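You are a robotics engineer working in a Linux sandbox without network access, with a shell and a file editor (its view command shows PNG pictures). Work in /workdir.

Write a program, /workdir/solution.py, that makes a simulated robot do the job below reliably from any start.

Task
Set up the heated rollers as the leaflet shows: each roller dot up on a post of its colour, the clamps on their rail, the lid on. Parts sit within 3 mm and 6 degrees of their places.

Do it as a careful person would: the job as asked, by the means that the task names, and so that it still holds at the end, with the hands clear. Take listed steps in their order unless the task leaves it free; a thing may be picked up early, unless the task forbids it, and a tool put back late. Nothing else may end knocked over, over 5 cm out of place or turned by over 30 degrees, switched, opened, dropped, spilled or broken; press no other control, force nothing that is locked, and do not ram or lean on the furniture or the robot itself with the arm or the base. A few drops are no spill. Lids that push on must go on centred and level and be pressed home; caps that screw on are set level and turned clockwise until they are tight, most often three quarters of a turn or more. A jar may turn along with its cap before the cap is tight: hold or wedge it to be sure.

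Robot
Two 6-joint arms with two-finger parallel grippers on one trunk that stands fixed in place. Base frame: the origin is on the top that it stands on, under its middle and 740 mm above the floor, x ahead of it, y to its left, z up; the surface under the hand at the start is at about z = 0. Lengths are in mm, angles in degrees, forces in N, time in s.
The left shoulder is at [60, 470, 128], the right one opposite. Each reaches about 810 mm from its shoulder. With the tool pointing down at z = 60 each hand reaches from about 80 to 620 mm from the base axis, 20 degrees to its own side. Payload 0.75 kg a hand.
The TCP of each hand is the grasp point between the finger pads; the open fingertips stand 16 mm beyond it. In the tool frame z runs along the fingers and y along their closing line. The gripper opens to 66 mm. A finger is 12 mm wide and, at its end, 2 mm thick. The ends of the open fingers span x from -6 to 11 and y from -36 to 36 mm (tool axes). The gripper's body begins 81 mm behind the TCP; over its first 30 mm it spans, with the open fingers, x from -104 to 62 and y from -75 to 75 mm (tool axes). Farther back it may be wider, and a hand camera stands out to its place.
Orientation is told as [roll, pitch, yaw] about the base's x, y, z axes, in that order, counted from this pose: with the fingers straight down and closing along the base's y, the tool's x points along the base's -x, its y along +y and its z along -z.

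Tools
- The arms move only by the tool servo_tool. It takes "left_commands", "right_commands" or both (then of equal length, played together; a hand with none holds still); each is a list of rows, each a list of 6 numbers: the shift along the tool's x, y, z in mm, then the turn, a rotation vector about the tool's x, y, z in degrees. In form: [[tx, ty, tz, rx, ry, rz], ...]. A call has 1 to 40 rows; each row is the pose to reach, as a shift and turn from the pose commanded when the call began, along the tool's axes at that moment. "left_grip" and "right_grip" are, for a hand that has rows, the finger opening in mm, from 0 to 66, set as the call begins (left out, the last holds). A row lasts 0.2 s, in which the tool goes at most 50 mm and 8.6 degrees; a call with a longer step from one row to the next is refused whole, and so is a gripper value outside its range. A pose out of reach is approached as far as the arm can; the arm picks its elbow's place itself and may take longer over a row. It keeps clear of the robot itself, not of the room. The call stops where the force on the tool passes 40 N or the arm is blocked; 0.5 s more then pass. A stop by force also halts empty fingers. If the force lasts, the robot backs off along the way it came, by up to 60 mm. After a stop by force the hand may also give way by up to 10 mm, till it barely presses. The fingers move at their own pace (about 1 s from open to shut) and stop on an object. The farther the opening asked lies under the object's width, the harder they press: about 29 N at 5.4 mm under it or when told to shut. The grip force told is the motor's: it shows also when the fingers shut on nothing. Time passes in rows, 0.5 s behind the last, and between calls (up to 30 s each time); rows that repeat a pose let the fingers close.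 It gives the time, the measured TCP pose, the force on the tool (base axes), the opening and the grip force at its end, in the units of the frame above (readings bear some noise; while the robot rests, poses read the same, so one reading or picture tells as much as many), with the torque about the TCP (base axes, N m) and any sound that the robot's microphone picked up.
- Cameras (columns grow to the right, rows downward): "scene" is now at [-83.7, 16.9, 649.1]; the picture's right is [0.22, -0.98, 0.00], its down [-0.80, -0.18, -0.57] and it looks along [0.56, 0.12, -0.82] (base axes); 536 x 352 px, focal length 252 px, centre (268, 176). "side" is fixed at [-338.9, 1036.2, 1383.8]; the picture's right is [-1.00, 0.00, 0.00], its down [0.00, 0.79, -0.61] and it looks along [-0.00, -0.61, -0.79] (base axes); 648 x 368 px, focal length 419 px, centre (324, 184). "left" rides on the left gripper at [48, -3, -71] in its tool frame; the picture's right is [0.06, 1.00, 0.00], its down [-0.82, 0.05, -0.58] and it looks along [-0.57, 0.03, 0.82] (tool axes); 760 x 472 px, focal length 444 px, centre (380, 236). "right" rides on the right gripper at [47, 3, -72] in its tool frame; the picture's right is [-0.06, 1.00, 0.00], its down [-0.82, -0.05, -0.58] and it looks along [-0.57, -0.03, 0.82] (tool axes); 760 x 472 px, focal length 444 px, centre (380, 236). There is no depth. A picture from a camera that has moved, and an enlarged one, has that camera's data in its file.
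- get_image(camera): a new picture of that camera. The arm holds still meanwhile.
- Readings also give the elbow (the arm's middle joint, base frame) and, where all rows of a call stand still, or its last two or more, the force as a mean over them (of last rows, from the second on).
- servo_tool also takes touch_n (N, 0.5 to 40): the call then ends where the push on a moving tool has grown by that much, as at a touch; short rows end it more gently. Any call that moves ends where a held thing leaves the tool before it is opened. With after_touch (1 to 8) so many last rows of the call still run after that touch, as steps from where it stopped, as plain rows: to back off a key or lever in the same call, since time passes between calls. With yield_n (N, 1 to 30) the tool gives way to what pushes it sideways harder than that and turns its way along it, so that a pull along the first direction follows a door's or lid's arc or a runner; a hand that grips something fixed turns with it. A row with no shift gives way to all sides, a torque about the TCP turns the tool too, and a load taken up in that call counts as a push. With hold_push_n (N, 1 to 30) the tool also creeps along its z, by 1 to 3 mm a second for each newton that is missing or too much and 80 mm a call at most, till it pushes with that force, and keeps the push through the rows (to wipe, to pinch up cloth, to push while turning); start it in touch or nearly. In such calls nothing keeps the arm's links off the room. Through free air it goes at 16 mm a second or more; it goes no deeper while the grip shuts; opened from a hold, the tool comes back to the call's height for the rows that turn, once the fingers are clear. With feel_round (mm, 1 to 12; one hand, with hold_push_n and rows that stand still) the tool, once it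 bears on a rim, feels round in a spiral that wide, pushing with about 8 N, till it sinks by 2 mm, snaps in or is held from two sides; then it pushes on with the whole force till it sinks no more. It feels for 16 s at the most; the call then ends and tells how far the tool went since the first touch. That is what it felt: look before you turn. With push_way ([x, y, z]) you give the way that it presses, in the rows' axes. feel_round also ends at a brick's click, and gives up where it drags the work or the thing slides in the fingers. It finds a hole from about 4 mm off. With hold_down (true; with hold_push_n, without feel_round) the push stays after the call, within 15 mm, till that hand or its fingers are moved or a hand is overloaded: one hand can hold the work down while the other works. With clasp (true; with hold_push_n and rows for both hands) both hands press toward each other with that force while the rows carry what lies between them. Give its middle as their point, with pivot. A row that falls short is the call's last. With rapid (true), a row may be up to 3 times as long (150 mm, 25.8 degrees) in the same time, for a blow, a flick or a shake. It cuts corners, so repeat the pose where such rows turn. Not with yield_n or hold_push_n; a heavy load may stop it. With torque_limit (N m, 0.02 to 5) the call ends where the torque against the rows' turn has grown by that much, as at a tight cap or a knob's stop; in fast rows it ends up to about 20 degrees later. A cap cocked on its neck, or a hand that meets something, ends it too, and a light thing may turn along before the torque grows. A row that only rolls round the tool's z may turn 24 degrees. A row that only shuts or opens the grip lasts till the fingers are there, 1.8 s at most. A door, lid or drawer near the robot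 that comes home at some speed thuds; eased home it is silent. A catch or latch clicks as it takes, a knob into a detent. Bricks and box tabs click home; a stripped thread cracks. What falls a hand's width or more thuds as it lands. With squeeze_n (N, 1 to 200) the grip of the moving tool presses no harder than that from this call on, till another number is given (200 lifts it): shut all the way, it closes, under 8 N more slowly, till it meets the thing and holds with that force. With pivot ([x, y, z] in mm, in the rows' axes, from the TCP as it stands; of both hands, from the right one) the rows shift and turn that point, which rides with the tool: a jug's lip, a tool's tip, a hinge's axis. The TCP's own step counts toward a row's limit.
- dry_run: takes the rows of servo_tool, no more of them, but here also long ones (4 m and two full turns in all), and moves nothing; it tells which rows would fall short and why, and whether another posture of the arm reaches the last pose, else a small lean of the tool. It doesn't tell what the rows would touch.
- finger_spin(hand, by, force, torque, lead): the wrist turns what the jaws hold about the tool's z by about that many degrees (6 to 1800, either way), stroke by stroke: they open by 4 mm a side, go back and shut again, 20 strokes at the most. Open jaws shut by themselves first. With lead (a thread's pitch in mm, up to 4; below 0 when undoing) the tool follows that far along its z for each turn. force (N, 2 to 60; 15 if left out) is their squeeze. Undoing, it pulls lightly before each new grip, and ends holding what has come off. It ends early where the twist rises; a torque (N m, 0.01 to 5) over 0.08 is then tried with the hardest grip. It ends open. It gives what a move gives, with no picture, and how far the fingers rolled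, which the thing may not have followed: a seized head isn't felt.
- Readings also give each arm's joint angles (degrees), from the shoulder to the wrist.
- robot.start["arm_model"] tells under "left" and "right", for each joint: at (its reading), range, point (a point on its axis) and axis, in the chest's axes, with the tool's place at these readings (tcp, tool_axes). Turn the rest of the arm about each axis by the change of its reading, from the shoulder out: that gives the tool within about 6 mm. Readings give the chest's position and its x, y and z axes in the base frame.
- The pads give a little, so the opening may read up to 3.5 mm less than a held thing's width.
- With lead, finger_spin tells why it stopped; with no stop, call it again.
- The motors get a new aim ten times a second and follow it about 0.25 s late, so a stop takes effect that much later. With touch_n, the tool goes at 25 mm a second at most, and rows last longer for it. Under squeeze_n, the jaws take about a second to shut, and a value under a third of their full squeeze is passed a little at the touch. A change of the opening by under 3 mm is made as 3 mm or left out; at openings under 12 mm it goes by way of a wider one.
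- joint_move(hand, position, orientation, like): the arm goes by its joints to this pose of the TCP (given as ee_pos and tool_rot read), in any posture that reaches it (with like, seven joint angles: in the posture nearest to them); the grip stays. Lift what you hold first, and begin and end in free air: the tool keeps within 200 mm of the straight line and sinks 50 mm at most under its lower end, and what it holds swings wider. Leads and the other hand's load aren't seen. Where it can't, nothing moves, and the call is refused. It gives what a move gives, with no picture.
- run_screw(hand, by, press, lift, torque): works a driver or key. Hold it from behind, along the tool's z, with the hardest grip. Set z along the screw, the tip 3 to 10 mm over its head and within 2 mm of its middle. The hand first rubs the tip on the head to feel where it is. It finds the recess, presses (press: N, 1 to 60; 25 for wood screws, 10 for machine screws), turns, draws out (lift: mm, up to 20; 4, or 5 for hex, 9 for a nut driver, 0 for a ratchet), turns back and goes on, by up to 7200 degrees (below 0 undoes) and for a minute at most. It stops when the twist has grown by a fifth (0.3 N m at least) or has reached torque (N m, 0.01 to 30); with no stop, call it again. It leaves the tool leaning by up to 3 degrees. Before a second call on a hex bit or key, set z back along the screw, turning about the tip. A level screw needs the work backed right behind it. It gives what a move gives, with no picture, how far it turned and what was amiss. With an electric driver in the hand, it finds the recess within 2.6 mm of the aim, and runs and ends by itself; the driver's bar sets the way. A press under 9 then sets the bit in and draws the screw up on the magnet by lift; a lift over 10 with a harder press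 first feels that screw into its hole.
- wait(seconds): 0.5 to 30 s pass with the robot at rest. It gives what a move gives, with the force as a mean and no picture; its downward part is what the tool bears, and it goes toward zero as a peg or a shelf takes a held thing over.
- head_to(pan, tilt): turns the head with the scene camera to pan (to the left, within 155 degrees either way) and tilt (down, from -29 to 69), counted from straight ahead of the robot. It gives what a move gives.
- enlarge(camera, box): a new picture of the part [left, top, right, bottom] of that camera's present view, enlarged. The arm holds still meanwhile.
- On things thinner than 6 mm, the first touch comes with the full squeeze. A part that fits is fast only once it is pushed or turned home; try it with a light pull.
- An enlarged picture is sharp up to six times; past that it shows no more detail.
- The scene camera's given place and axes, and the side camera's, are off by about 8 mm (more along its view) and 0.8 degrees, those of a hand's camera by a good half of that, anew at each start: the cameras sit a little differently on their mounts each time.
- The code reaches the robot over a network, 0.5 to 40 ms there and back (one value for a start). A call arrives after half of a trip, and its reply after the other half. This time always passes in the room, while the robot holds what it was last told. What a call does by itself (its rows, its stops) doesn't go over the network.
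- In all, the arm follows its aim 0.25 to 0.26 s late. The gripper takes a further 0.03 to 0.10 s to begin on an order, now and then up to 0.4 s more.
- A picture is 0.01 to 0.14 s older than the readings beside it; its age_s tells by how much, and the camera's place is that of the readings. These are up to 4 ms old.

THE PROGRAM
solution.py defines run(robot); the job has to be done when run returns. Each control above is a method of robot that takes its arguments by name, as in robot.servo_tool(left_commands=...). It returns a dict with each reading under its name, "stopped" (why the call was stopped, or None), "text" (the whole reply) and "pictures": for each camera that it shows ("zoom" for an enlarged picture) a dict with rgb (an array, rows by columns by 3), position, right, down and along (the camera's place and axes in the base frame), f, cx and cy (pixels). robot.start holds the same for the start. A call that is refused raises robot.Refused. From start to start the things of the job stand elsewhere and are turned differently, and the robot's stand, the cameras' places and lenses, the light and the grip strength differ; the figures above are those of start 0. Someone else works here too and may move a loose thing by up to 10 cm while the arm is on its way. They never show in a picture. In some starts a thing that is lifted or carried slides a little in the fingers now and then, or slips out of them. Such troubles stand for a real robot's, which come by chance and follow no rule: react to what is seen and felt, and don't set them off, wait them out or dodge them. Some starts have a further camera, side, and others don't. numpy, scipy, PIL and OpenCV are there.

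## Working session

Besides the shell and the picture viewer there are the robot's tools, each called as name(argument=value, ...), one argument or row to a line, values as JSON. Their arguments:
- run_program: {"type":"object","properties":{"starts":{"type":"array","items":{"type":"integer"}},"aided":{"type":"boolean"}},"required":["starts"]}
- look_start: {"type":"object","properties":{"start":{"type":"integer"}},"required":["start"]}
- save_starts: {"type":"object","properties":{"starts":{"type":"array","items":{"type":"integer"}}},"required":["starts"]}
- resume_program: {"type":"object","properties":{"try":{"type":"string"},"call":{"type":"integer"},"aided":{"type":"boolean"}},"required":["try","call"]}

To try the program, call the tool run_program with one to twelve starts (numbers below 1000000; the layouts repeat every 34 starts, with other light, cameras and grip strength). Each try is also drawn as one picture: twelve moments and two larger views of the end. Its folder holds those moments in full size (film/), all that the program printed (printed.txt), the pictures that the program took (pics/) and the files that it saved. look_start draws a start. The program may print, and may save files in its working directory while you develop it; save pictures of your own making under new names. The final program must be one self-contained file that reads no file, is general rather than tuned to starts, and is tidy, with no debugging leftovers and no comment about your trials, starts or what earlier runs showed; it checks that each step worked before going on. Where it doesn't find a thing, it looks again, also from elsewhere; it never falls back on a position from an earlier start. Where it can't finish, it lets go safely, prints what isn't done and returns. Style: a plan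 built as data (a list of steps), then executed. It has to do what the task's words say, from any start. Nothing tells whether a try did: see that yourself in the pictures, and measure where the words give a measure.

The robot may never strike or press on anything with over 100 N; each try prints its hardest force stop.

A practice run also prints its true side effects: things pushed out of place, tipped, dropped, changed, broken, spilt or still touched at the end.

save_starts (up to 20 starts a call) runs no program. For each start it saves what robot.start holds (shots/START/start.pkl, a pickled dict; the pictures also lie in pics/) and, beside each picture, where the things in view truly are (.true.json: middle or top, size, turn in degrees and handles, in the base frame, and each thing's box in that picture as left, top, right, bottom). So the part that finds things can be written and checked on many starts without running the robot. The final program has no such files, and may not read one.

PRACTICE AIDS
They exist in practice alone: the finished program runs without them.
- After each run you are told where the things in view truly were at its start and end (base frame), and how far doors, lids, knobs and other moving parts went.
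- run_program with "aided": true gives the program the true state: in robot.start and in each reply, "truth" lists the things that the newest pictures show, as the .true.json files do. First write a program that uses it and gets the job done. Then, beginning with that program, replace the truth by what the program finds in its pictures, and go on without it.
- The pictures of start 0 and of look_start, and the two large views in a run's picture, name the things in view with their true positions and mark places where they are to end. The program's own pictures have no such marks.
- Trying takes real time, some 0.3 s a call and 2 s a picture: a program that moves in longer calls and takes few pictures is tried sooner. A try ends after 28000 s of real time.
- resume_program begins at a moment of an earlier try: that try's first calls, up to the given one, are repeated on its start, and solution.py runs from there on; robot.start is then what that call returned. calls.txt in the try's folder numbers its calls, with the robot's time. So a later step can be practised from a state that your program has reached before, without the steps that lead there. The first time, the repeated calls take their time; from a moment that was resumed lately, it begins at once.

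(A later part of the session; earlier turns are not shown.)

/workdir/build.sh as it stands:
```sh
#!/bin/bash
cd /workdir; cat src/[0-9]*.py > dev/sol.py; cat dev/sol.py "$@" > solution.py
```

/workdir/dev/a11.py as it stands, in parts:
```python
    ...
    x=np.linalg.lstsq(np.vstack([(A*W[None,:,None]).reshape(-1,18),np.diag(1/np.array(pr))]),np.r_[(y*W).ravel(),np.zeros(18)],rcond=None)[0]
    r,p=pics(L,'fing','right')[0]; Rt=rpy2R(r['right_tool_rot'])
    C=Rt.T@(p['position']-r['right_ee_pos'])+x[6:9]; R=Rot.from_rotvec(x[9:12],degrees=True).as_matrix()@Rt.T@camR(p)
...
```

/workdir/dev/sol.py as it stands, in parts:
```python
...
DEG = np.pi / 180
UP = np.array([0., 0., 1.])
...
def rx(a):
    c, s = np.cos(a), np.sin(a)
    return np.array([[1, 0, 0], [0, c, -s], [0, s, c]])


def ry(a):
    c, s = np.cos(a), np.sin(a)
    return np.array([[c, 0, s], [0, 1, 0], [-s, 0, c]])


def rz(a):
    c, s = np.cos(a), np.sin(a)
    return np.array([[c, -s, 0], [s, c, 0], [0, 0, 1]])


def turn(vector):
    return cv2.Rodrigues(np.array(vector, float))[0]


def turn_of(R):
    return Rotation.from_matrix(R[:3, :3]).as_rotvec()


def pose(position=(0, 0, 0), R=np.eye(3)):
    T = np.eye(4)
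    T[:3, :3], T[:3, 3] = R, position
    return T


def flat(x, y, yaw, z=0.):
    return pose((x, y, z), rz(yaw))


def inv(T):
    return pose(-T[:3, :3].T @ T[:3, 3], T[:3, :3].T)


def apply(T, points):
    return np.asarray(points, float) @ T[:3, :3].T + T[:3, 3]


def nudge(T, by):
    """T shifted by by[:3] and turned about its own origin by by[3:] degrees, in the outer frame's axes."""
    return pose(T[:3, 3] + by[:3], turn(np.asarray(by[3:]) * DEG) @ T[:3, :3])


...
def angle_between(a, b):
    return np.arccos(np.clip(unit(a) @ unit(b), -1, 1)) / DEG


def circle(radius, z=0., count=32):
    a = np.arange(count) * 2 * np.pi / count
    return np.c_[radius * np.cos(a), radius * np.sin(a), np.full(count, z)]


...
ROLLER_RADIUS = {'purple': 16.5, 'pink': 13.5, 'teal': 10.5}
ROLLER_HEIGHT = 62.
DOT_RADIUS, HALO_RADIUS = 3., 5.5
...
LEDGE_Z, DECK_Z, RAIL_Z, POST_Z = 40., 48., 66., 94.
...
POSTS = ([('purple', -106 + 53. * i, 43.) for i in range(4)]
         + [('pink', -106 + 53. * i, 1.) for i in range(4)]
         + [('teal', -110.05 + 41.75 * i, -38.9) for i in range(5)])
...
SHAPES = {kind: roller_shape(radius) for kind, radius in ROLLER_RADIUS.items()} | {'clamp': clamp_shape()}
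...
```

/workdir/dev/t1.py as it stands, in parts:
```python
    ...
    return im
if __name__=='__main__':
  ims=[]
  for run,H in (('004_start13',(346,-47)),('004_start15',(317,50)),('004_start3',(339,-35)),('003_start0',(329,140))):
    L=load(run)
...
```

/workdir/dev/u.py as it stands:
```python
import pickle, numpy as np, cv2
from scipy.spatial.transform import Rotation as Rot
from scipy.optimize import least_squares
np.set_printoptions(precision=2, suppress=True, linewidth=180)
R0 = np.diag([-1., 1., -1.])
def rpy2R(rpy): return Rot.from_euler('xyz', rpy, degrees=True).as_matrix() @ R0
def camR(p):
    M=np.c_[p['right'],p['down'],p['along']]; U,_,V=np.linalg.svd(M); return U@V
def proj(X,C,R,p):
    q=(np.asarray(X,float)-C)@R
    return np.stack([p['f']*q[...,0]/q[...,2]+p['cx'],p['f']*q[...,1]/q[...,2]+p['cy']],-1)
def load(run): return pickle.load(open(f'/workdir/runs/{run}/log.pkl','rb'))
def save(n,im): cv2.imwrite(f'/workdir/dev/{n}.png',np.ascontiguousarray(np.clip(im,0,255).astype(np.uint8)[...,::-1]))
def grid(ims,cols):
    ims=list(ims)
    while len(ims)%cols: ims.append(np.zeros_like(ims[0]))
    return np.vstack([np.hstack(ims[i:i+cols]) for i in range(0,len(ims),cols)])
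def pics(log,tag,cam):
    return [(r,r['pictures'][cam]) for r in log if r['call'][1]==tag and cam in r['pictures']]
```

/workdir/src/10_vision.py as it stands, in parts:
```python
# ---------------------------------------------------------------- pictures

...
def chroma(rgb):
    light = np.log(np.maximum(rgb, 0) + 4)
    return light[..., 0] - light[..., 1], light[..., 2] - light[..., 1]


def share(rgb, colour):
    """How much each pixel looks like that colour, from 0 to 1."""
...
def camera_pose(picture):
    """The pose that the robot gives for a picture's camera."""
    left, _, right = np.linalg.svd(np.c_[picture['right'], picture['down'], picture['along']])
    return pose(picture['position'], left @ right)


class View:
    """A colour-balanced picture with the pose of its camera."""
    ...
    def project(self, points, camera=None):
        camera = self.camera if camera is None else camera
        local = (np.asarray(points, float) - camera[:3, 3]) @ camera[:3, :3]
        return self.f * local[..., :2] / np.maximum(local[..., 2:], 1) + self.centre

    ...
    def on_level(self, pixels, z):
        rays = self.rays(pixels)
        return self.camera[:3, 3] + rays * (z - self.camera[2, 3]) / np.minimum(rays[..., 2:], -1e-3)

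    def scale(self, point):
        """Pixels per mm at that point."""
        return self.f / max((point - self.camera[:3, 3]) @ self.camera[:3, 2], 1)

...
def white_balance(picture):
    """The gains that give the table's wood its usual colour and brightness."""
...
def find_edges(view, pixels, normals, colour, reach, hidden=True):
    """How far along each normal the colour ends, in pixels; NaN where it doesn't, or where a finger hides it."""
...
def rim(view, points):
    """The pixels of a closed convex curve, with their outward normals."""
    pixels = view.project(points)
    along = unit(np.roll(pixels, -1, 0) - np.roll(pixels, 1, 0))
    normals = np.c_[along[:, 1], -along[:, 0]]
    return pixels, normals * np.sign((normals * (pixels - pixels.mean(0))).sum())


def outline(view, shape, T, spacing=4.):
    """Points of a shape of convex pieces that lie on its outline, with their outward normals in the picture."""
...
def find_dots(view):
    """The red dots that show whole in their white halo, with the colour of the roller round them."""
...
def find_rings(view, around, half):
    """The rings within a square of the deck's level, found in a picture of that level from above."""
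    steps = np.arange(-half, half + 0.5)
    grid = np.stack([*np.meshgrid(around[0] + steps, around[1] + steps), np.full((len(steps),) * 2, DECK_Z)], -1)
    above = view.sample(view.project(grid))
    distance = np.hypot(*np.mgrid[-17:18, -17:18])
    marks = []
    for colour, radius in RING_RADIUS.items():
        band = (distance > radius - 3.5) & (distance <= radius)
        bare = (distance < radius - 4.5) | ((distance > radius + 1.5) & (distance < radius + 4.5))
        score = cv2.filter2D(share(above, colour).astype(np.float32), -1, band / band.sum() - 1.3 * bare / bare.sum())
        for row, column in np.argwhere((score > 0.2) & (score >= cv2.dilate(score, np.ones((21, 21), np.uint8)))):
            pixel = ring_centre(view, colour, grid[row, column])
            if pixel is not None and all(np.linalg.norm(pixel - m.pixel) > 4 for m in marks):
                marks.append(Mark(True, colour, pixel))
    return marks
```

View /workdir/dev/g.png

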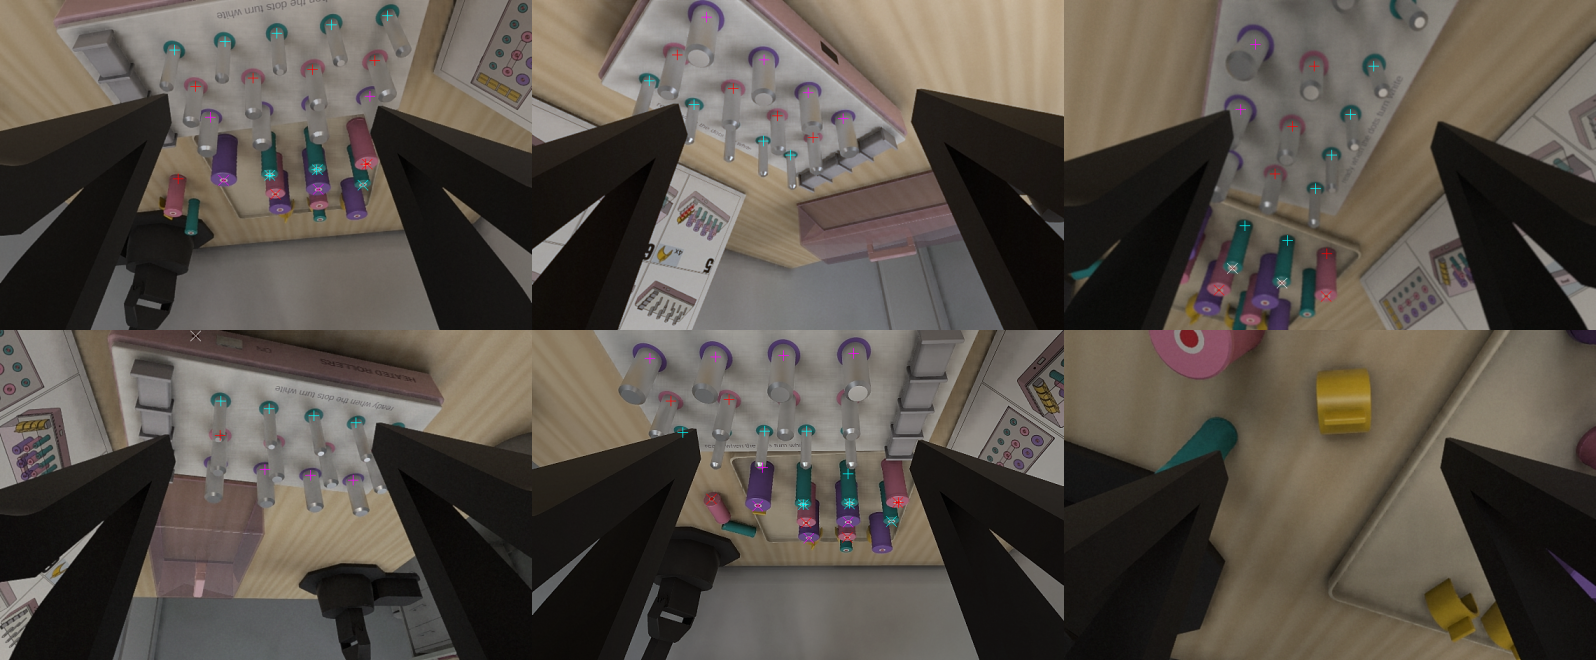

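```bash
cd /workdir/src; python3 - <<'EOF'
s=open('10_vision.py').read()
s=s.replace("""        bare = (distance < radius - 4.5) | ((distance > radius + 1.5) & (distance < radius + 4.5))
        score = cv2.filter2D(share(above, colour).astype(np.float32), -1, band / band.sum() - 1.3 * bare / bare.sum())
""","""        core, deck = distance < radius - 4.5, (distance > radius + 1.5) & (distance < radius + 4.5)
        score = (cv2.filter2D(share(above, colour).astype(np.float32), -1, band / band.sum() - deck / deck.sum())
                 - cv2.filter2D(coloured, -1, core / core.sum()))
""").replace("""    distance = np.hypot(*np.mgrid""","""    coloured = np.clip(np.hypot(*chroma(above)) / 0.2 - 1, 0, 1).astype(np.float32)
    distance = np.hypot(*np.mgrid""")
s+='''def shape_edges(view, kind, T, reach):
    """Points of a thing's model at T, each with the pixel of the edge that is seen for it and the edge's normal."""
    points, normals = outline(view, SHAPES[kind], T)
    curves = [(points, normals, kind, reach)]
    top = apply(T, ROLLER_HEIGHT * UP)
    if kind in ROLLER_RADIUS and angle_between(T[:3, 2], view.camera[:3, 3] - top) < 72 and view.scale(top) > 2:
        for radius, colour, sign in ((DOT_RADIUS, 'red', 1), (HALO_RADIUS, kind, -1)):
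            curve = circle(radius, ROLLER_HEIGHT, 60)
            curves.append((curve, sign * rim(view, apply(T, curve))[1], colour, min(reach, view.scale(top))))
    found = []
    for points, normals, colour, span in curves:
        if len(points):
            pixels = view.project(apply(T, points))
            along = find_edges(view, pixels, normals, colour, round(span))
            found.append(np.c_[points, pixels + along[:, None] * normals, normals][~np.isnan(along)])
    return np.concatenate(found) if found else np.zeros((0, 7))


def fit_shape(views, kind, T, sigma, reaches=(14, 7, 3), prior=None):
    """The pose near T at which a thing's edges match the pictures, and how many edge points agree with it.

    sigma tells how far the pose may leave the prior: along the prior's own axes in mm, about them in degrees.
    """
    prior = T if prior is None else prior
    sigma = np.array(sigma, float)
    pivot = pose(np.concatenate(SHAPES[kind])[:, 2].max() * UP)
    start = inv(prior @ pivot) @ T @ pivot
    x, agree = np.r_[start[:3, 3], turn_of(start) / DEG] / sigma, 0

    def placed(x):
        return prior @ nudge(pivot, x * sigma) @ inv(pivot)

    for reach in reaches:
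        edges = [shape_edges(view, kind, placed(x), reach) for view in views]
        if sum(map(len, edges)) < 12:
            return T, 0

        def misses(x):
            at = placed(x)
            return np.concatenate([((view.project(apply(at, e[:, :3])) - e[:, 3:5]) * e[:, 5:]).sum(1)
                                   for view, e in zip(views, edges)])

        tolerance = max(0.7, reach / 5)
        for _ in range(6):
            miss = misses(x)
            slope = np.stack([(misses(x + 0.01 * step) - miss) / 0.01 for step in np.eye(6)], 1)
            weighted = slope.T / (tolerance ** 2 + miss ** 2) / 2
            x = x - np.linalg.solve(weighted @ slope + np.eye(6), weighted @ miss + x)
        agree = int((np.abs(misses(x)) < 1.5).sum())
    return placed(x), agree


'''
open('10_vision.py','w').write(s)
EOF
cat > 20_model.py <<'EOF'
# ---------------------------------------------------------------- the arms' geometry and its errors

UPPER_ARM, ELBOW_OFFSET, FOREARM, HAND = 300., 60., 300., 199.8
TOOL_AT_ZERO = np.array([[0., 0, 1], [0, 1, 0], [-1, 0, 0]])
TOOL_DOWN = np.diag([-1., 1., -1.])

# What is unknown about an arm: joint offsets, flex under its weight, the seat of its base, the camera's mount.
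ARM_SIGMA = np.r_[1, 1, 1.5, 2.5, 2.5, 2.5, 0.1, 0.1, 3, 3, 2, 0.3, 0.3, 0.3, 5, 5, 6, 0.6, 0.6, 0.6]
JITTER_SIGMA = (0.45, 0.45, 0.45, 0.12, 0.12, 0.22)
SCENE_SIGMA = (8, 8, 10, 0.9, 0.9, 0.9)


def tool_pose(position, yaw, lean=0.):
    """The tool pointing down with its camera looking toward yaw, its fingers leaning that way by lean."""
    return pose(position, rz(yaw) @ ry(-lean) @ TOOL_DOWN)


def weight_torques(q):
    """Roughly the arm's weight about the shoulder and the elbow, in N m."""
    slope = q[1] + q[2] - np.pi / 2
    elbow = 3.5 * np.cos(slope) + 0.66 * (np.cos(slope) * np.cos(q[4]) - np.sin(slope) * np.sin(q[4]) * np.cos(q[3]))
    return np.array([elbow + 5.7 * np.sin(q[1] + 0.2), elbow])


class Chain:
    """One arm's kinematics, as drawn and with its errors."""

    def __init__(self, shoulder):
        self.shoulder = np.array(shoulder, float)

    def links(self, q):
        """The elbow's and wrist's places and the tool's pose."""
        waist = rz(q[0])
        elbow = self.shoulder + waist @ ry(q[1]) @ [ELBOW_OFFSET, 0, UPPER_ARM]
        forearm = waist @ ry(q[1] + q[2] - np.pi / 2)
        wrist = elbow + FOREARM * forearm[:, 0]
        R = forearm @ rx(q[3]) @ ry(q[4]) @ rx(q[5]) @ TOOL_AT_ZERO
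        return elbow, wrist, pose(wrist + HAND * R[:, 2], R)

    def forward(self, q):
        return self.links(q)[2]

    def inverse(self, T):
        """The joint angles with the elbow up; the arm is stretched out if T is beyond its reach."""
        w = T[:3, 3] - HAND * T[:3, 2] - self.shoulder
        out = np.hypot(w[0], w[1])
        upper, bend = np.hypot(UPPER_ARM, ELBOW_OFFSET), np.arctan2(ELBOW_OFFSET, UPPER_ARM)
        span = min(max(np.hypot(out, w[2]), 20.), upper + FOREARM - 1e-3)
        waist = np.arctan2(w[1], w[0])
        lift = (np.pi / 2 - bend - np.arctan2(w[2], out)
                - np.arccos((upper ** 2 + span ** 2 - FOREARM ** 2) / (2 * upper * span)))
        fold = np.pi + bend - np.arccos((upper ** 2 + FOREARM ** 2 - span ** 2) / (2 * upper * FOREARM))
        N = (rz(waist) @ ry(lift + fold - np.pi / 2)).T @ T[:3, :3] @ TOOL_AT_ZERO.T
        return np.array([waist, lift, fold, np.arctan2(N[1, 0], -N[2, 0]), np.arccos(min(N[0, 0], 1)),
                         np.arctan2(N[0, 1], N[0, 2])])

    @staticmethod
    def offsets(q, errors):
        return (errors[:6] + np.r_[0, errors[6:8] * (weight_torques(q) - [6, 3.5]), 0, 0, 0]) * DEG

    def seat(self, errors):
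        return nudge(pose(self.shoulder), errors[8:14]) @ pose(-self.shoulder)

    def true_pose(self, q, errors):
        """Where the tool truly is when the joints read q."""
        return self.seat(errors) @ self.forward(q + self.offsets(q, errors))

    def reading_for(self, T, errors):
        """What the joints read when the tool truly is at T."""
        q = self.inverse(inv(self.seat(errors)) @ T)
        return q - self.offsets(q, errors)


class Belief:
    """A joint Gaussian over named vectors, corrected by an iterated Kalman step that discounts outliers."""

    def __init__(self):
        self.mean, self.cov, self.slots = np.zeros(0), np.zeros((0, 0)), {}

    def __getitem__(self, name):
        return self.mean[self.slots[name]]

    def put(self, name, mean, sigma):
        if name not in self.slots:
            self.slots[name] = len(self.mean) + np.arange(len(mean))
            self.mean, self.cov = np.r_[self.mean, mean], np.pad(self.cov, (0, len(mean)))
        slot = self.slots[name]
        self.mean[slot] = mean
        self.cov[slot], self.cov[:, slot] = 0, 0
        self.loosen(name, sigma)

    def loosen(self, name, sigma):
        self.cov[self.slots[name], self.slots[name]] += np.square(sigma)

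    def solve(self, names, misses):
        """The corrected mean and covariance; misses gives, from a dict of values, one row in sigmas per sighting."""
        slots = np.concatenate([self.slots[name] for name in names])
        cuts = np.cumsum([len(self.slots[name]) for name in names])[:-1]

        def at(x):
            return misses(dict(zip(names, np.split(x, cuts))))

        prior, mean = self.mean[slots], self.mean
        for step in range(8):
            x = mean[slots]
            miss = at(x)
            if step in (0, 1, 2, 4):
                slope = np.stack([(at(x + 1e-3 * e) - miss).ravel() / 1e-3 for e in np.eye(len(x))], 1)
            noise = np.repeat(1 + (step > 1) * (miss ** 2).sum(1) / 6, miss.shape[1])
            cross = self.cov[:, slots] @ slope.T
            gain = np.linalg.solve(slope @ cross[slots] + np.diag(noise), cross.T).T
            mean = self.mean - gain @ (miss.ravel() + slope @ (prior - x))
        cov = self.cov - gain @ cross.T
        return mean, (cov + cov.T) / 2


def match_points(seen, known, alike, gate, tolerance):
    """Pairs (seen, known) of plane points that agree after one small shift and turn.

    Points are complex numbers; seen[i, j] is mark i on the level of known point j.
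    """
    apart = np.where(alike, np.abs(seen - known), np.inf)
    best, best_score = [], 0
    for i, j in np.argwhere(apart < gate):
        moved = known + seen[i, j] - known[j]
        for slack in (2, 1.4, 1):
            gap = np.where(alike, np.abs(seen - moved), np.inf)
            rows = np.flatnonzero(gap.min(1) < slack * tolerance)
            columns = gap[rows].argmin(1)
            if len(rows) >= 3:
                a, b = known[columns], seen[rows, columns]
                spin = np.vdot(a - a.mean(), b - b.mean()) / (np.vdot(a - a.mean(), a - a.mean()) + 1e-9)
                if abs(spin - 1) < 0.2:
                    moved = b.mean() + spin * (known - a.mean())
        score = (1 - (gap[rows, columns] / tolerance) ** 2 / 2).sum() - apart[i, j] / gate
        if score > best_score:
            best, best_score = list(zip(rows, columns)), score
    return best


EOF
../build.sh; cd ../dev; cat > t2.py <<'EOF'
from sol import *
from u import load,pics,save,grid,rpy2R
import pickle,time
np.set_printoptions(precision=2,suppress=True,linewidth=200)
def calib(run,H,verbose=True):
    L=load(run); B=Belief(); B.put('heater',np.array(H,float),(1,1,1)); st=L[0]; mounts={}; gains={}; ch={}
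    T0=[t for t in st['truth'] if 'hair' in t['name'] and t['tilt']==0]
    for k,t in enumerate(T0): B.put(k,np.array(t['centre'][:2]+[64.]),(5,5,2.5))
    def read(r,h): return pose(r[h+'_ee_pos'],rpy2R(r[h+'_tool_rot']))
    for h in ('right','left'):
        B.put(h,np.zeros(20),ARM_SIGMA); ch[h]=Chain([60,470 if h=='left' else -470,128]); mounts[h]=inv(read(st,h))@camera_pose(st['pictures'][h]); gains[h]=white_balance(st['pictures'][h])
    def camf(h,r,e): return ch[h].true_pose(ch[h].inverse(read(r,h)),e)@nudge(mounts[h],e[14:])
    for h in ('right','left'):
        for n,(r,p) in enumerate(pics(L,'tray',h)[::3]+pics(L,'heat',h)):
            t0=time.time(); B.put('j',np.zeros(6),JITTER_SIGMA); v=View(p,camf(h,r,B[h]),gains[h]); ms=find_rings(v,H,190)+find_dots(v)
            lm=[(True,c,'heater',np.array([x,y,DECK_Z+.2])) for c,x,y in POSTS]+[(False,t['name'].split()[1],k,None) for k,t in enumerate(T0)]
            def pts(val,ls): return np.array([apply(flat(val['heater'][0],val['heater'][1],val['heater'][2]*DEG),l[3]) if l[0] else val[l[2]] for l in ls])
            X=pts(B,lm); seen=np.array([[complex(*v.on_level(m.pixel,x[2])[:2]) for x in X] for m in ms]); alike=np.array([[m.ring==l[0] and m.colour==l[1] for l in lm] for m in ms])
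            pr=match_points(seen,X[:,0]+1j*X[:,1],alike,45,10 if n<2 else 5)
            ls=[lm[j] for i,j in pr]; uv=np.array([ms[i].pixel for i,j in pr]); names=[h,'j','heater']+[l[2] for l in ls if not l[0]]
            def mis(val): return (v.project(pts(val,ls),nudge(camf(h,r,val[h]),val['j']))-uv)/.3
            pre=np.median(np.linalg.norm(mis(B),axis=1))*.3; B.mean,B.cov=B.solve(names,mis); e=np.linalg.norm(mis(B),axis=1)*.3
            if verbose and n<6 or e.max()>1.5: print(h,n,len(ms),len(pr),'pre %.1f post %.2f max %.2f'%(pre,np.median(e),e.max()),'j',B['j'],'%.2fs'%(time.time()-t0))
        print(B[h])
    print(B['heater'],np.array([B[k][2] for k in range(len(T0))]))
    return B,camf,mounts,gains
if __name__=='__main__':
    calib('004_start13',(346,-47,180)); calib('004_start15',(317,50,98),False); calib('004_start3',(339,-35,-3),False)
EOF
python3 t2.py
```

```text
right 0 17 16 pre 17.1 post 0.00 max 0.47 j [-0.01 -0.02 -0.02  0.01 -0.    0.02] 0.18s
right 1 13 13 pre 5.7 post 0.03 max 0.16 j [ 0.03  0.   -0.06 -0.01 -0.    0.02] 0.16s
right 2 8 8 pre 1.4 post 0.03 max 0.11 j [ 0.01  0.02 -0.03 -0.01  0.01  0.28] 0.14s
right 3 10 10 pre 1.5 post 0.05 max 0.16 j [ 0.21  0.08 -0.26  0.01 -0.04  0.08] 0.14s
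right 4 12 12 pre 1.7 post 0.07 max 0.20 j [-0.31  0.3   0.24  0.02  0.06 -0.01] 0.15s
right 5 8 8 pre 2.4 post 0.03 max 0.05 j [ 0.16  0.03 -0.05  0.01 -0.04  0.03] 0.14s
[-0.47 -0.01 -0.19  1.38  0.54 -2.38 -0.01 -0.    0.65 -0.77  0.57  0.06  0.2  -0.04 -0.26  2.32  9.21  0.16 -0.29 -0.19]
left 0 13 12 pre 27.1 post 0.10 max 0.23 j [-0.01  0.01 -0.   -0.   -0.   -0.02] 0.15s
left 1 18 18 pre 6.8 post 0.10 max 0.32 j [-0.05  0.02 -0.06 -0.01 -0.03  0.04] 0.17s
left 2 18 18 pre 1.3 post 0.09 max 0.19 j [-0.25 -0.19 -0.4   0.03  0.04  0.09] 0.22s
left 3 21 19 pre 2.2 post 0.07 max 0.19 j [ 0.32 -0.05  0.06 -0.09  0.01 -0.21] 0.18s
left 4 20 19 pre 2.4 post 0.08 max 0.20 j [-0.11 -0.48  0.33 -0.07 -0.04 -0.15] 0.18s
left 5 17 17 pre 2.2 post 0.14 max 0.27 j [ 0.95 -0.14  0.05  0.04 -0.04 -0.09] 0.17s
[-0.43 -0.43  0.81  0.07 -2.44  3.11  0.01  0.01 -1.78  2.18  0.99  0.11 -0.11 -0.04 -0.31 -2.55 -2.94 -0.15  0.16  0.29]
[346.1  -47.33 179.46] [66.16 66.09 66.12 65.94 66.08 66.11 66.05 62.13 66.07 66.03 64.   66.12 66.07]
[-0.48  0.47 -0.11  2.2  -1.86  0.89  0.   -0.01 -4.9  -2.15  0.16  0.14 -0.36 -0.05 -5.71 -0.87  6.98 -0.1  -0.01  0.03]
[-0.14  0.08 -0.01  0.01 -1.24 -1.19 -0.01 -0.01 -2.28  1.42  0.01  0.1  -0.23 -0.01  5.82 -2.14 -1.09 -0.07 -0.88 -0.06]
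[317.18  49.95  98.48] [65.99 66.08 66.11 66.13 66.18 66.05 66.08 65.99 66.07 66.04 66.18 66.02]
[-0.55  0.54  0.22  1.66  0.1  -1.27  0.01 -0.    0.65 -1.71  0.21 -0.1  -0.71 -0.05 -0.3  -2.03 -4.25  0.04  0.01 -0.05]
[ 0.37 -0.16 -0.16 -1.78 -0.58 -0.51 -0.   -0.   -0.93  1.47 -0.01 -0.16  0.28  0.03 -1.01 -3.34  1.54 -0.23 -0.12  0.01]
[339.15 -34.5   -3.2 ] [66.16 66.15 66.18 66.04 66.11 66.12 66.17 66.11 66.08 66.02 66.08]
```

```bash
cd /workdir && ls && cat build.sh && wc -l src/* && cat src/00_head.py
```

```text
build.sh
dev
pics
runs
shots
solution.py
src
start0
#!/bin/bash
cd /workdir; cat src/[0-9]*.py > dev/sol.py; cat dev/sol.py "$@" > solution.py
  143 src/00_head.py
  284 src/10_vision.py
  140 src/20_model.py
  567 total
"""Set up the heated rollers: purple, pink and teal rollers on their posts, the clamps on the rail, the lid on.

The scene camera finds the things.  The hand cameras calibrate the soft arms on the coloured rings and red
dots, and measure each part against its place just before it goes in.  Lengths are in mm; poses are 4 x 4
matrices in the base frame.
"""
import itertools
from dataclasses import dataclass

import cv2
import numpy as np
from scipy.optimize import least_squares
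from scipy.spatial.transform import Rotation

DEG = np.pi / 180
UP = np.array([0., 0., 1.])


class Trouble(Exception):
    """A step didn't work; a new look and another try may help."""


# ---------------------------------------------------------------- geometry

def rx(a):
    c, s = np.cos(a), np.sin(a)
    return np.array([[1, 0, 0], [0, c, -s], [0, s, c]])


def ry(a):
    c, s = np.cos(a), np.sin(a)
    return np.array([[c, 0, s], [0, 1, 0], [-s, 0, c]])


def rz(a):
    c, s = np.cos(a), np.sin(a)
    return np.array([[c, -s, 0], [s, c, 0], [0, 0, 1]])


def turn(vector):
    return cv2.Rodrigues(np.array(vector, float))[0]


def turn_of(R):
    return Rotation.from_matrix(R[:3, :3]).as_rotvec()


def pose(position=(0, 0, 0), R=np.eye(3)):
    T = np.eye(4)
    T[:3, :3], T[:3, 3] = R, position
    return T


def flat(x, y, yaw, z=0.):
    return pose((x, y, z), rz(yaw))


def inv(T):
    return pose(-T[:3, :3].T @ T[:3, 3], T[:3, :3].T)


def apply(T, points):
    return np.asarray(points, float) @ T[:3, :3].T + T[:3, 3]


def nudge(T, by):
    """T shifted by by[:3] and turned about its own origin by by[3:] degrees, in the outer frame's axes."""
    return pose(T[:3, 3] + by[:3], turn(np.asarray(by[3:]) * DEG) @ T[:3, :3])


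def shifted(T, by):
    return pose(T[:3, 3] + by, T[:3, :3])


def heading(vector):
    return np.arctan2(vector[1], vector[0])


def wrap(angle, period=2 * np.pi):
    return (angle + period / 2) % period - period / 2


def unit(v):
    return v / np.maximum(np.linalg.norm(v, axis=-1, keepdims=True), 1e-9)


def angle_between(a, b):
    return np.arccos(np.clip(unit(a) @ unit(b), -1, 1)) / DEG


def circle(radius, z=0., count=32):
    a = np.arange(count) * 2 * np.pi / count
    return np.c_[radius * np.cos(a), radius * np.sin(a), np.full(count, z)]


def corners(xs, ys, zs):
    return np.array(list(itertools.product(xs, ys, zs)), float)


# ---------------------------------------------------------------- the things

ROLLER_RADIUS = {'purple': 16.5, 'pink': 13.5, 'teal': 10.5}
ROLLER_HEIGHT = 62.
DOT_RADIUS, HALO_RADIUS = 3., 5.5
RING_RADIUS = {'purple': 12.5, 'pink': 10.6, 'teal': 8.5}
POST_RADIUS = {'purple': 9., 'pink': 7., 'teal': 5.}
HEATER_HALF = (143., 74.)
LEDGE_Z, DECK_Z, RAIL_Z, POST_Z = 40., 48., 66., 94.
TRAY_FLOOR = 4.
CLAMP_HEIGHT, ARCH_HEIGHT = 38., 27.

# Places on the heater: the kind of part and its x, y in the heater's frame.
POSTS = ([('purple', -106 + 53. * i, 43.) for i in range(4)]
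         + [('pink', -106 + 53. * i, 1.) for i in range(4)]
         + [('teal', -110.05 + 41.75 * i, -38.9) for i in range(5)])
BAYS = [('clamp', 109., -46.5 + 31 * i) for i in range(4)]
PLACES = POSTS + BAYS + [('lid', 0., 0.)]


def roller_shape(radius):
    return [np.r_[circle(radius, 0., 48), circle(radius, ROLLER_HEIGHT, 48)]]


def clamp_shape():
    """The arch in straight pieces, open along y, and the fin on top."""
    a = np.linspace(0, np.pi, 9)
    outer, inner = [np.r_[[[r, 0]], np.c_[r * np.cos(a), ARCH_HEIGHT - 15 + r * np.sin(a)], [[-r, 0]]]
                    for r in (15, 13)]
    pieces = [np.array([(x, y, z) for x, z in np.r_[outer[i:i + 2], inner[i:i + 2]] for y in (-13, 13)])
              for i in range(len(outer) - 1)]
    return pieces + [corners((-1.5, 1.5), (-10, 10), (ARCH_HEIGHT - 1, CLAMP_HEIGHT))]


def finger_shape(opening, side):
    """The tapering end of one finger in the tool frame."""
    sections = ((16., -1.7, 8.1, 7.7, 3.2), (-26., -8.8, 19., 17.9, 17.3))
    return np.array([(x, side * (opening / 2 + y), z) for z, far, near, back, thick in sections
                     for x, y in ((far, 0), (near, 0), (back, thick), (far + 3, thick))])


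SHAPES = {kind: roller_shape(radius) for kind, radius in ROLLER_RADIUS.items()} | {'clamp': clamp_shape()}
```

```bash
cd /workdir && cat src/10_vision.py
```

```text
# ---------------------------------------------------------------- pictures

# Colours as (log red/green, log blue/green) in a picture that is balanced on the table's wood.
WOOD = np.array([1.13, 1., 0.8])
TINTS = {'purple': (0.26, 0.48), 'pink': (0.45, 0.15), 'teal': (-0.75, -0.03), 'red': (1., 0.),
         'clamp': (0.2, -1.1)}


def chroma(rgb):
    light = np.log(np.maximum(rgb, 0) + 4)
    return light[..., 0] - light[..., 1], light[..., 2] - light[..., 1]


def share(rgb, colour):
    """How much each pixel looks like that colour, from 0 to 1."""
    if colour == 'finger':
        return np.clip((62 - rgb.max(-1)) / 16, 0, 1)
    u, v = chroma(rgb)
    if colour == 'lid':
        return np.clip((v + 0.15) / 0.08, 0, 1) * np.clip((u - 0.1) / 0.07, 0, 1) * (rgb.max(-1) > 35)
    tu, tv = TINTS[colour]
    size = np.hypot(tu, tv)
    along, across = (u * tu + v * tv) / size, np.abs(u * tv - v * tu) / size
    return (np.clip((along / size - 0.35) / 0.35, 0, 1) * np.clip((0.14 + 0.3 * along - across) / 0.08, 0, 1)
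            * (rgb.max(-1) > 22))


def camera_pose(picture):
    """The pose that the robot gives for a picture's camera."""
    left, _, right = np.linalg.svd(np.c_[picture['right'], picture['down'], picture['along']])
    return pose(picture['position'], left @ right)


class View:
    """A colour-balanced picture with the pose of its camera."""

    def __init__(self, picture, camera, gain=1.):
        self.rgb = (picture['rgb'] * gain).astype(np.float32)
        self.camera = camera
        self.f, self.centre = picture['f'], np.array([picture['cx'], picture['cy']])
        self.size = np.array(self.rgb.shape[1::-1])

    def project(self, points, camera=None):
        camera = self.camera if camera is None else camera
        local = (np.asarray(points, float) - camera[:3, 3]) @ camera[:3, :3]
        return self.f * local[..., :2] / np.maximum(local[..., 2:], 1) + self.centre

    def rays(self, pixels):
        local = (np.asarray(pixels, float) - self.centre) / self.f
        return np.concatenate([local, np.ones_like(local[..., :1])], -1) @ self.camera[:3, :3].T

    def on_level(self, pixels, z):
        rays = self.rays(pixels)
        return self.camera[:3, 3] + rays * (z - self.camera[2, 3]) / np.minimum(rays[..., 2:], -1e-3)

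    def scale(self, point):
        """Pixels per mm at that point."""
        return self.f / max((point - self.camera[:3, 3]) @ self.camera[:3, 2], 1)

    def shows(self, pixels, margin=0):
        return ((pixels > margin) & (pixels < self.size - margin)).all(-1)

    def sample(self, pixels):
        """The colours at a two-dimensional array of pixels; black outside the picture."""
        at = np.clip(pixels - 0.5, -9, 9999).astype(np.float32)
        return cv2.remap(self.rgb, at[..., 0], at[..., 1], cv2.INTER_LINEAR)

    def mask(self, colour):
        return (share(cv2.GaussianBlur(self.rgb, (0, 0), 0.8), colour) > 0.5).astype(np.uint8)

    def silhouette(self, shape, T, grow=0):
        out = np.zeros(self.rgb.shape[:2], np.uint8)
        for piece in shape:
            at = np.clip(self.project(apply(T, piece)) - 0.5, -4000, 4000)
            cv2.fillConvexPoly(out, cv2.convexHull(np.round(at * 8).astype(np.int32)), 1, shift=3)
        return cv2.dilate(out, np.ones((2 * grow + 1,) * 2, np.uint8)) if grow else out


def white_balance(picture):
    """The gains that give the table's wood its usual colour and brightness."""
    view = View(picture, camera_pose(picture))
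    rgb = view.rgb[::3, ::3]
    spot = view.on_level(np.stack(np.meshgrid(np.arange(rgb.shape[1]), np.arange(rgb.shape[0])), -1) * 3, 0)
    bright = rgb.sum(-1) > 0.45 * np.percentile(rgb.sum(-1), 90)
    table = rgb[bright & (spot[..., 0] > 40) & (spot[..., 0] < 600) & (np.abs(spot[..., 1]) < 540)]
    yellow = (table[:, 0] + table[:, 1] + 4) / (table[:, 2] + 2)
    return WOOD * 125 / np.median(table[yellow >= np.median(yellow)], 0)


def find_edges(view, pixels, normals, colour, reach, hidden=True):
    """How far along each normal the colour ends, in pixels; NaN where it doesn't, or where a finger hides it."""
    steps = np.arange(-reach - 3, reach + 3.1, 0.5)
    spots = pixels[:, None] + steps[None, :, None] * normals[:, None]
    profile = view.sample(spots)
    inside = share(profile, colour)
    drop = (inside[:, :-10] + inside[:, 2:-8] - inside[:, 8:-2] - inside[:, 10:]) / 2
    first = (drop - 0.25 * np.abs(steps[5:-5]) / reach).argmax(1)
    rows = np.arange(len(pixels))
    good = drop[rows, first] > 0.5
    first = first + 1
    for _ in range(3):
        window = profile[rows[:, None], first[:, None] + np.arange(9)]
        contrast = window[:, 0] - window[:, 8]
        mix = ((window[:, 1:8] - window[:, 8:]) * contrast[:, None]).sum(-1) / ((contrast ** 2).sum(-1)[:, None] + 1)
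        found = steps[first] + (np.clip(mix, -0.2, 1.2).sum(1) + 0.5) / 2
        first = np.clip(np.round((found - steps[0]) * 2).astype(int) - 4, 0, len(steps) - 9)
    good &= view.shows(pixels + found[:, None] * normals, 3) & (np.linalg.norm(contrast, axis=1) > 12)
    if hidden:
        beyond = window[:, 8]
        good &= (beyond.max(-1) > 55) | (share(beyond, 'purple') + share(beyond, 'teal') > 0.9)
    return np.where(good, found, np.nan)


def rim(view, points):
    """The pixels of a closed convex curve, with their outward normals."""
    pixels = view.project(points)
    along = unit(np.roll(pixels, -1, 0) - np.roll(pixels, 1, 0))
    normals = np.c_[along[:, 1], -along[:, 0]]
    return pixels, normals * np.sign((normals * (pixels - pixels.mean(0))).sum())


def outline(view, shape, T, spacing=4.):
    """Points of a shape of convex pieces that lie on its outline, with their outward normals in the picture."""
    points, normals, hulls = [], [], []
    for piece in shape:
        pixels = np.clip(view.project(apply(T, piece)), -9999, 9999)
        order = cv2.convexHull(pixels.astype(np.float32), returnPoints=False).ravel()
        hull, solid = pixels[order], piece[order]
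        edges = np.roll(hull, -1, 0) - hull
        outward = unit(np.c_[edges[:, 1], -edges[:, 0]])
        outward *= np.sign((outward * (hull - hull.mean(0))).sum())
        run = np.r_[0, np.cumsum(np.linalg.norm(edges, axis=1))]
        at = np.arange(spacing / 2, run[-1], max(spacing, run[-1] / 400))
        k = np.searchsorted(run, at) - 1
        part = ((at - run[k]) / (run[k + 1] - run[k]))[:, None]
        points.append(solid[k] + part * (np.roll(solid, -1, 0)[k] - solid[k]))
        normals.append(outward[k])
        hulls.append((outward, (outward * hull).sum(1)))
    points, normals = np.concatenate(points), np.concatenate(normals)
    pixels = view.project(apply(T, points))
    keep = view.shows(pixels, 3)
    for outward, limit in hulls if len(hulls) > 1 else ():
        for beyond in (1, 4):
            keep &= ((pixels + beyond * normals) @ outward.T > limit).any(1)
    return points[keep], normals[keep]


@dataclass
class Mark:
    """A ring round a post or the dot on a roller, seen at that pixel."""
    ring: bool
    colour: str
    pixel: np.ndarray
    radius: float = 0.


def find_dots(view):
    """The red dots that show whole in their white halo, with the colour of the roller round them."""
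    smooth = cv2.GaussianBlur(view.rgb, (0, 0), 0.7)
    green = np.log(smooth[..., 1] + 5)
    red = np.log(smooth[..., 0] + 5) - green
    kernel = np.ones((45, 45), np.uint8)
    blobs = ((cv2.morphologyEx(green, cv2.MORPH_BLACKHAT, kernel) > 0.4) & (red > 0.4)
             & (smooth[..., 0] > 1.45 * smooth[..., 2]))
    count, labels, stats, _ = cv2.connectedComponentsWithStats(blobs.astype(np.uint8), connectivity=4)
    around = circle(1, count=24)[:, :2]
    marks = []
    for i in range(1, count):
        x, y, w, h, area = stats[i]
        if not 6 <= area < 1800 or area < 0.45 * w * h or not view.shows(np.array([[x, y], [x + w, y + h]]), 4).all():
            continue
        box = np.s_[y - 2:y + h + 2, x - 2:x + w + 2]
        near = cv2.dilate((labels[box] == i).astype(np.uint8), np.ones((3, 3), np.uint8)) > 0
        patch = smooth[box][..., 1]
        dark, light = np.percentile(patch[near], [5, 97])
        moments = cv2.moments((np.clip((light - patch) / (light - dark + 1) * 1.5 - 0.25, 0, 1) * near).astype(np.float32))
        pixel = np.array([moments['m10'], moments['m01']]) / moments['m00'] + [x - 1.5, y - 1.5]
        spread, axes = np.linalg.eigh(np.array([[moments['mu20'], moments['mu11']],
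                                                [moments['mu11'], moments['mu02']]]) / moments['m00'])
        if spread[0] < 0.08 * spread[1]:
            continue
        radii = np.sqrt(spread / np.sqrt(spread.prod()) * moments['m00'] / np.pi)
        halo, face = view.sample(pixel + np.array([1.42, 2.55])[:, None, None] * ((around * radii) @ axes.T))
        pale = halo[:, 1]
        if pale.min() < max(0.6 * np.median(pale), 1.25 * dark) or np.median(chroma(halo)[0]) > 0.33:
            continue
        votes = {colour: share(face, colour).mean() for colour in ROLLER_RADIUS}
        marks.append(Mark(False, max(votes, key=votes.get) if max(votes.values()) > 0.4 else '', pixel, radii[1]))
    return marks


def ring_centre(view, colour, centre):
    """The pixel of the middle of the ring that lies near that point, or None if too little of it shows."""
    scale = view.scale(centre)
    pixels, normals = rim(view, centre + circle(RING_RADIUS[colour], count=40))
    middle = view.project(centre)
    model = np.c_[normals, ((pixels - middle) * normals).sum(1)]
    fit = np.zeros(3)
    for reach in (max(3, round(2.5 * scale)), 2):
        seen = model @ fit + find_edges(view, pixels + (model @ fit)[:, None] * normals, normals, colour, reach)
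        good = ~np.isnan(seen)
        if good.sum() < 15:
            return None
        rows, seen, weight = model[good], seen[good], np.ones(good.sum())
        for _ in range(6):
            fit = np.linalg.solve(rows.T @ (rows * weight[:, None]) + np.diag([1e-3, 1e-3, 150]), rows.T @ (seen * weight))
            weight = 1 / (1 + ((rows @ fit - seen) / 0.4) ** 2)
    if (weight > 0.4).sum() < 15 or abs(fit[2]) > 0.15:
        return None
    return middle + fit[:2]


def find_rings(view, around, half):
    """The rings within a square of the deck's level, found in a picture of that level from above."""
    steps = np.arange(-half, half + 0.5)
    grid = np.stack([*np.meshgrid(around[0] + steps, around[1] + steps), np.full((len(steps),) * 2, DECK_Z)], -1)
    above = view.sample(view.project(grid))
    coloured = np.clip(np.hypot(*chroma(above)) / 0.2 - 1, 0, 1).astype(np.float32)
    distance = np.hypot(*np.mgrid[-17:18, -17:18])
    marks = []
    for colour, radius in RING_RADIUS.items():
        band = (distance > radius - 3.5) & (distance <= radius)
        core, deck = distance < radius - 4.5, (distance > radius + 1.5) & (distance < radius + 4.5)
        score = (cv2.filter2D(share(above, colour).astype(np.float32), -1, band / band.sum() - deck / deck.sum())
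                 - cv2.filter2D(coloured, -1, core / core.sum()))
        for row, column in np.argwhere((score > 0.2) & (score >= cv2.dilate(score, np.ones((21, 21), np.uint8)))):
            pixel = ring_centre(view, colour, grid[row, column])
            if pixel is not None and all(np.linalg.norm(pixel - m.pixel) > 4 for m in marks):
                marks.append(Mark(True, colour, pixel))
    return marks


def shape_edges(view, kind, T, reach):
    """Points of a thing's model at T, each with the pixel of the edge that is seen for it and the edge's normal."""
    points, normals = outline(view, SHAPES[kind], T)
    curves = [(points, normals, kind, reach)]
    top = apply(T, ROLLER_HEIGHT * UP)
    if kind in ROLLER_RADIUS and angle_between(T[:3, 2], view.camera[:3, 3] - top) < 72 and view.scale(top) > 2:
        for radius, colour, sign in ((DOT_RADIUS, 'red', 1), (HALO_RADIUS, kind, -1)):
            curve = circle(radius, ROLLER_HEIGHT, 60)
            curves.append((curve, sign * rim(view, apply(T, curve))[1], colour, min(reach, view.scale(top))))
    found = []
    for points, normals, colour, span in curves:
        if len(points):
            pixels = view.project(apply(T, points))
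            along = find_edges(view, pixels, normals, colour, round(span))
            found.append(np.c_[points, pixels + along[:, None] * normals, normals][~np.isnan(along)])
    return np.concatenate(found) if found else np.zeros((0, 7))


def fit_shape(views, kind, T, sigma, reaches=(14, 7, 3), prior=None):
    """The pose near T at which a thing's edges match the pictures, and how many edge points agree with it.

    sigma tells how far the pose may leave the prior: along the prior's own axes in mm, about them in degrees.
    """
    prior = T if prior is None else prior
    sigma = np.array(sigma, float)
    pivot = pose(np.concatenate(SHAPES[kind])[:, 2].max() * UP)
    start = inv(prior @ pivot) @ T @ pivot
    x, agree = np.r_[start[:3, 3], turn_of(start) / DEG] / sigma, 0

    def placed(x):
        return prior @ nudge(pivot, x * sigma) @ inv(pivot)

    for reach in reaches:
        edges = [shape_edges(view, kind, placed(x), reach) for view in views]
        if sum(map(len, edges)) < 12:
            return T, 0

        def misses(x):
            at = placed(x)
            return np.concatenate([((view.project(apply(at, e[:, :3])) - e[:, 3:5]) * e[:, 5:]).sum(1)
                                   for view, e in zip(views, edges)])

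        tolerance = max(0.7, reach / 5)
        for _ in range(6):
            miss = misses(x)
            slope = np.stack([(misses(x + 0.01 * step) - miss) / 0.01 for step in np.eye(6)], 1)
            weighted = slope.T / (tolerance ** 2 + miss ** 2) / 2
            x = x - np.linalg.solve(weighted @ slope + np.eye(6), weighted @ miss + x)
        agree = int((np.abs(misses(x)) < 1.5).sum())
    return placed(x), agree
```

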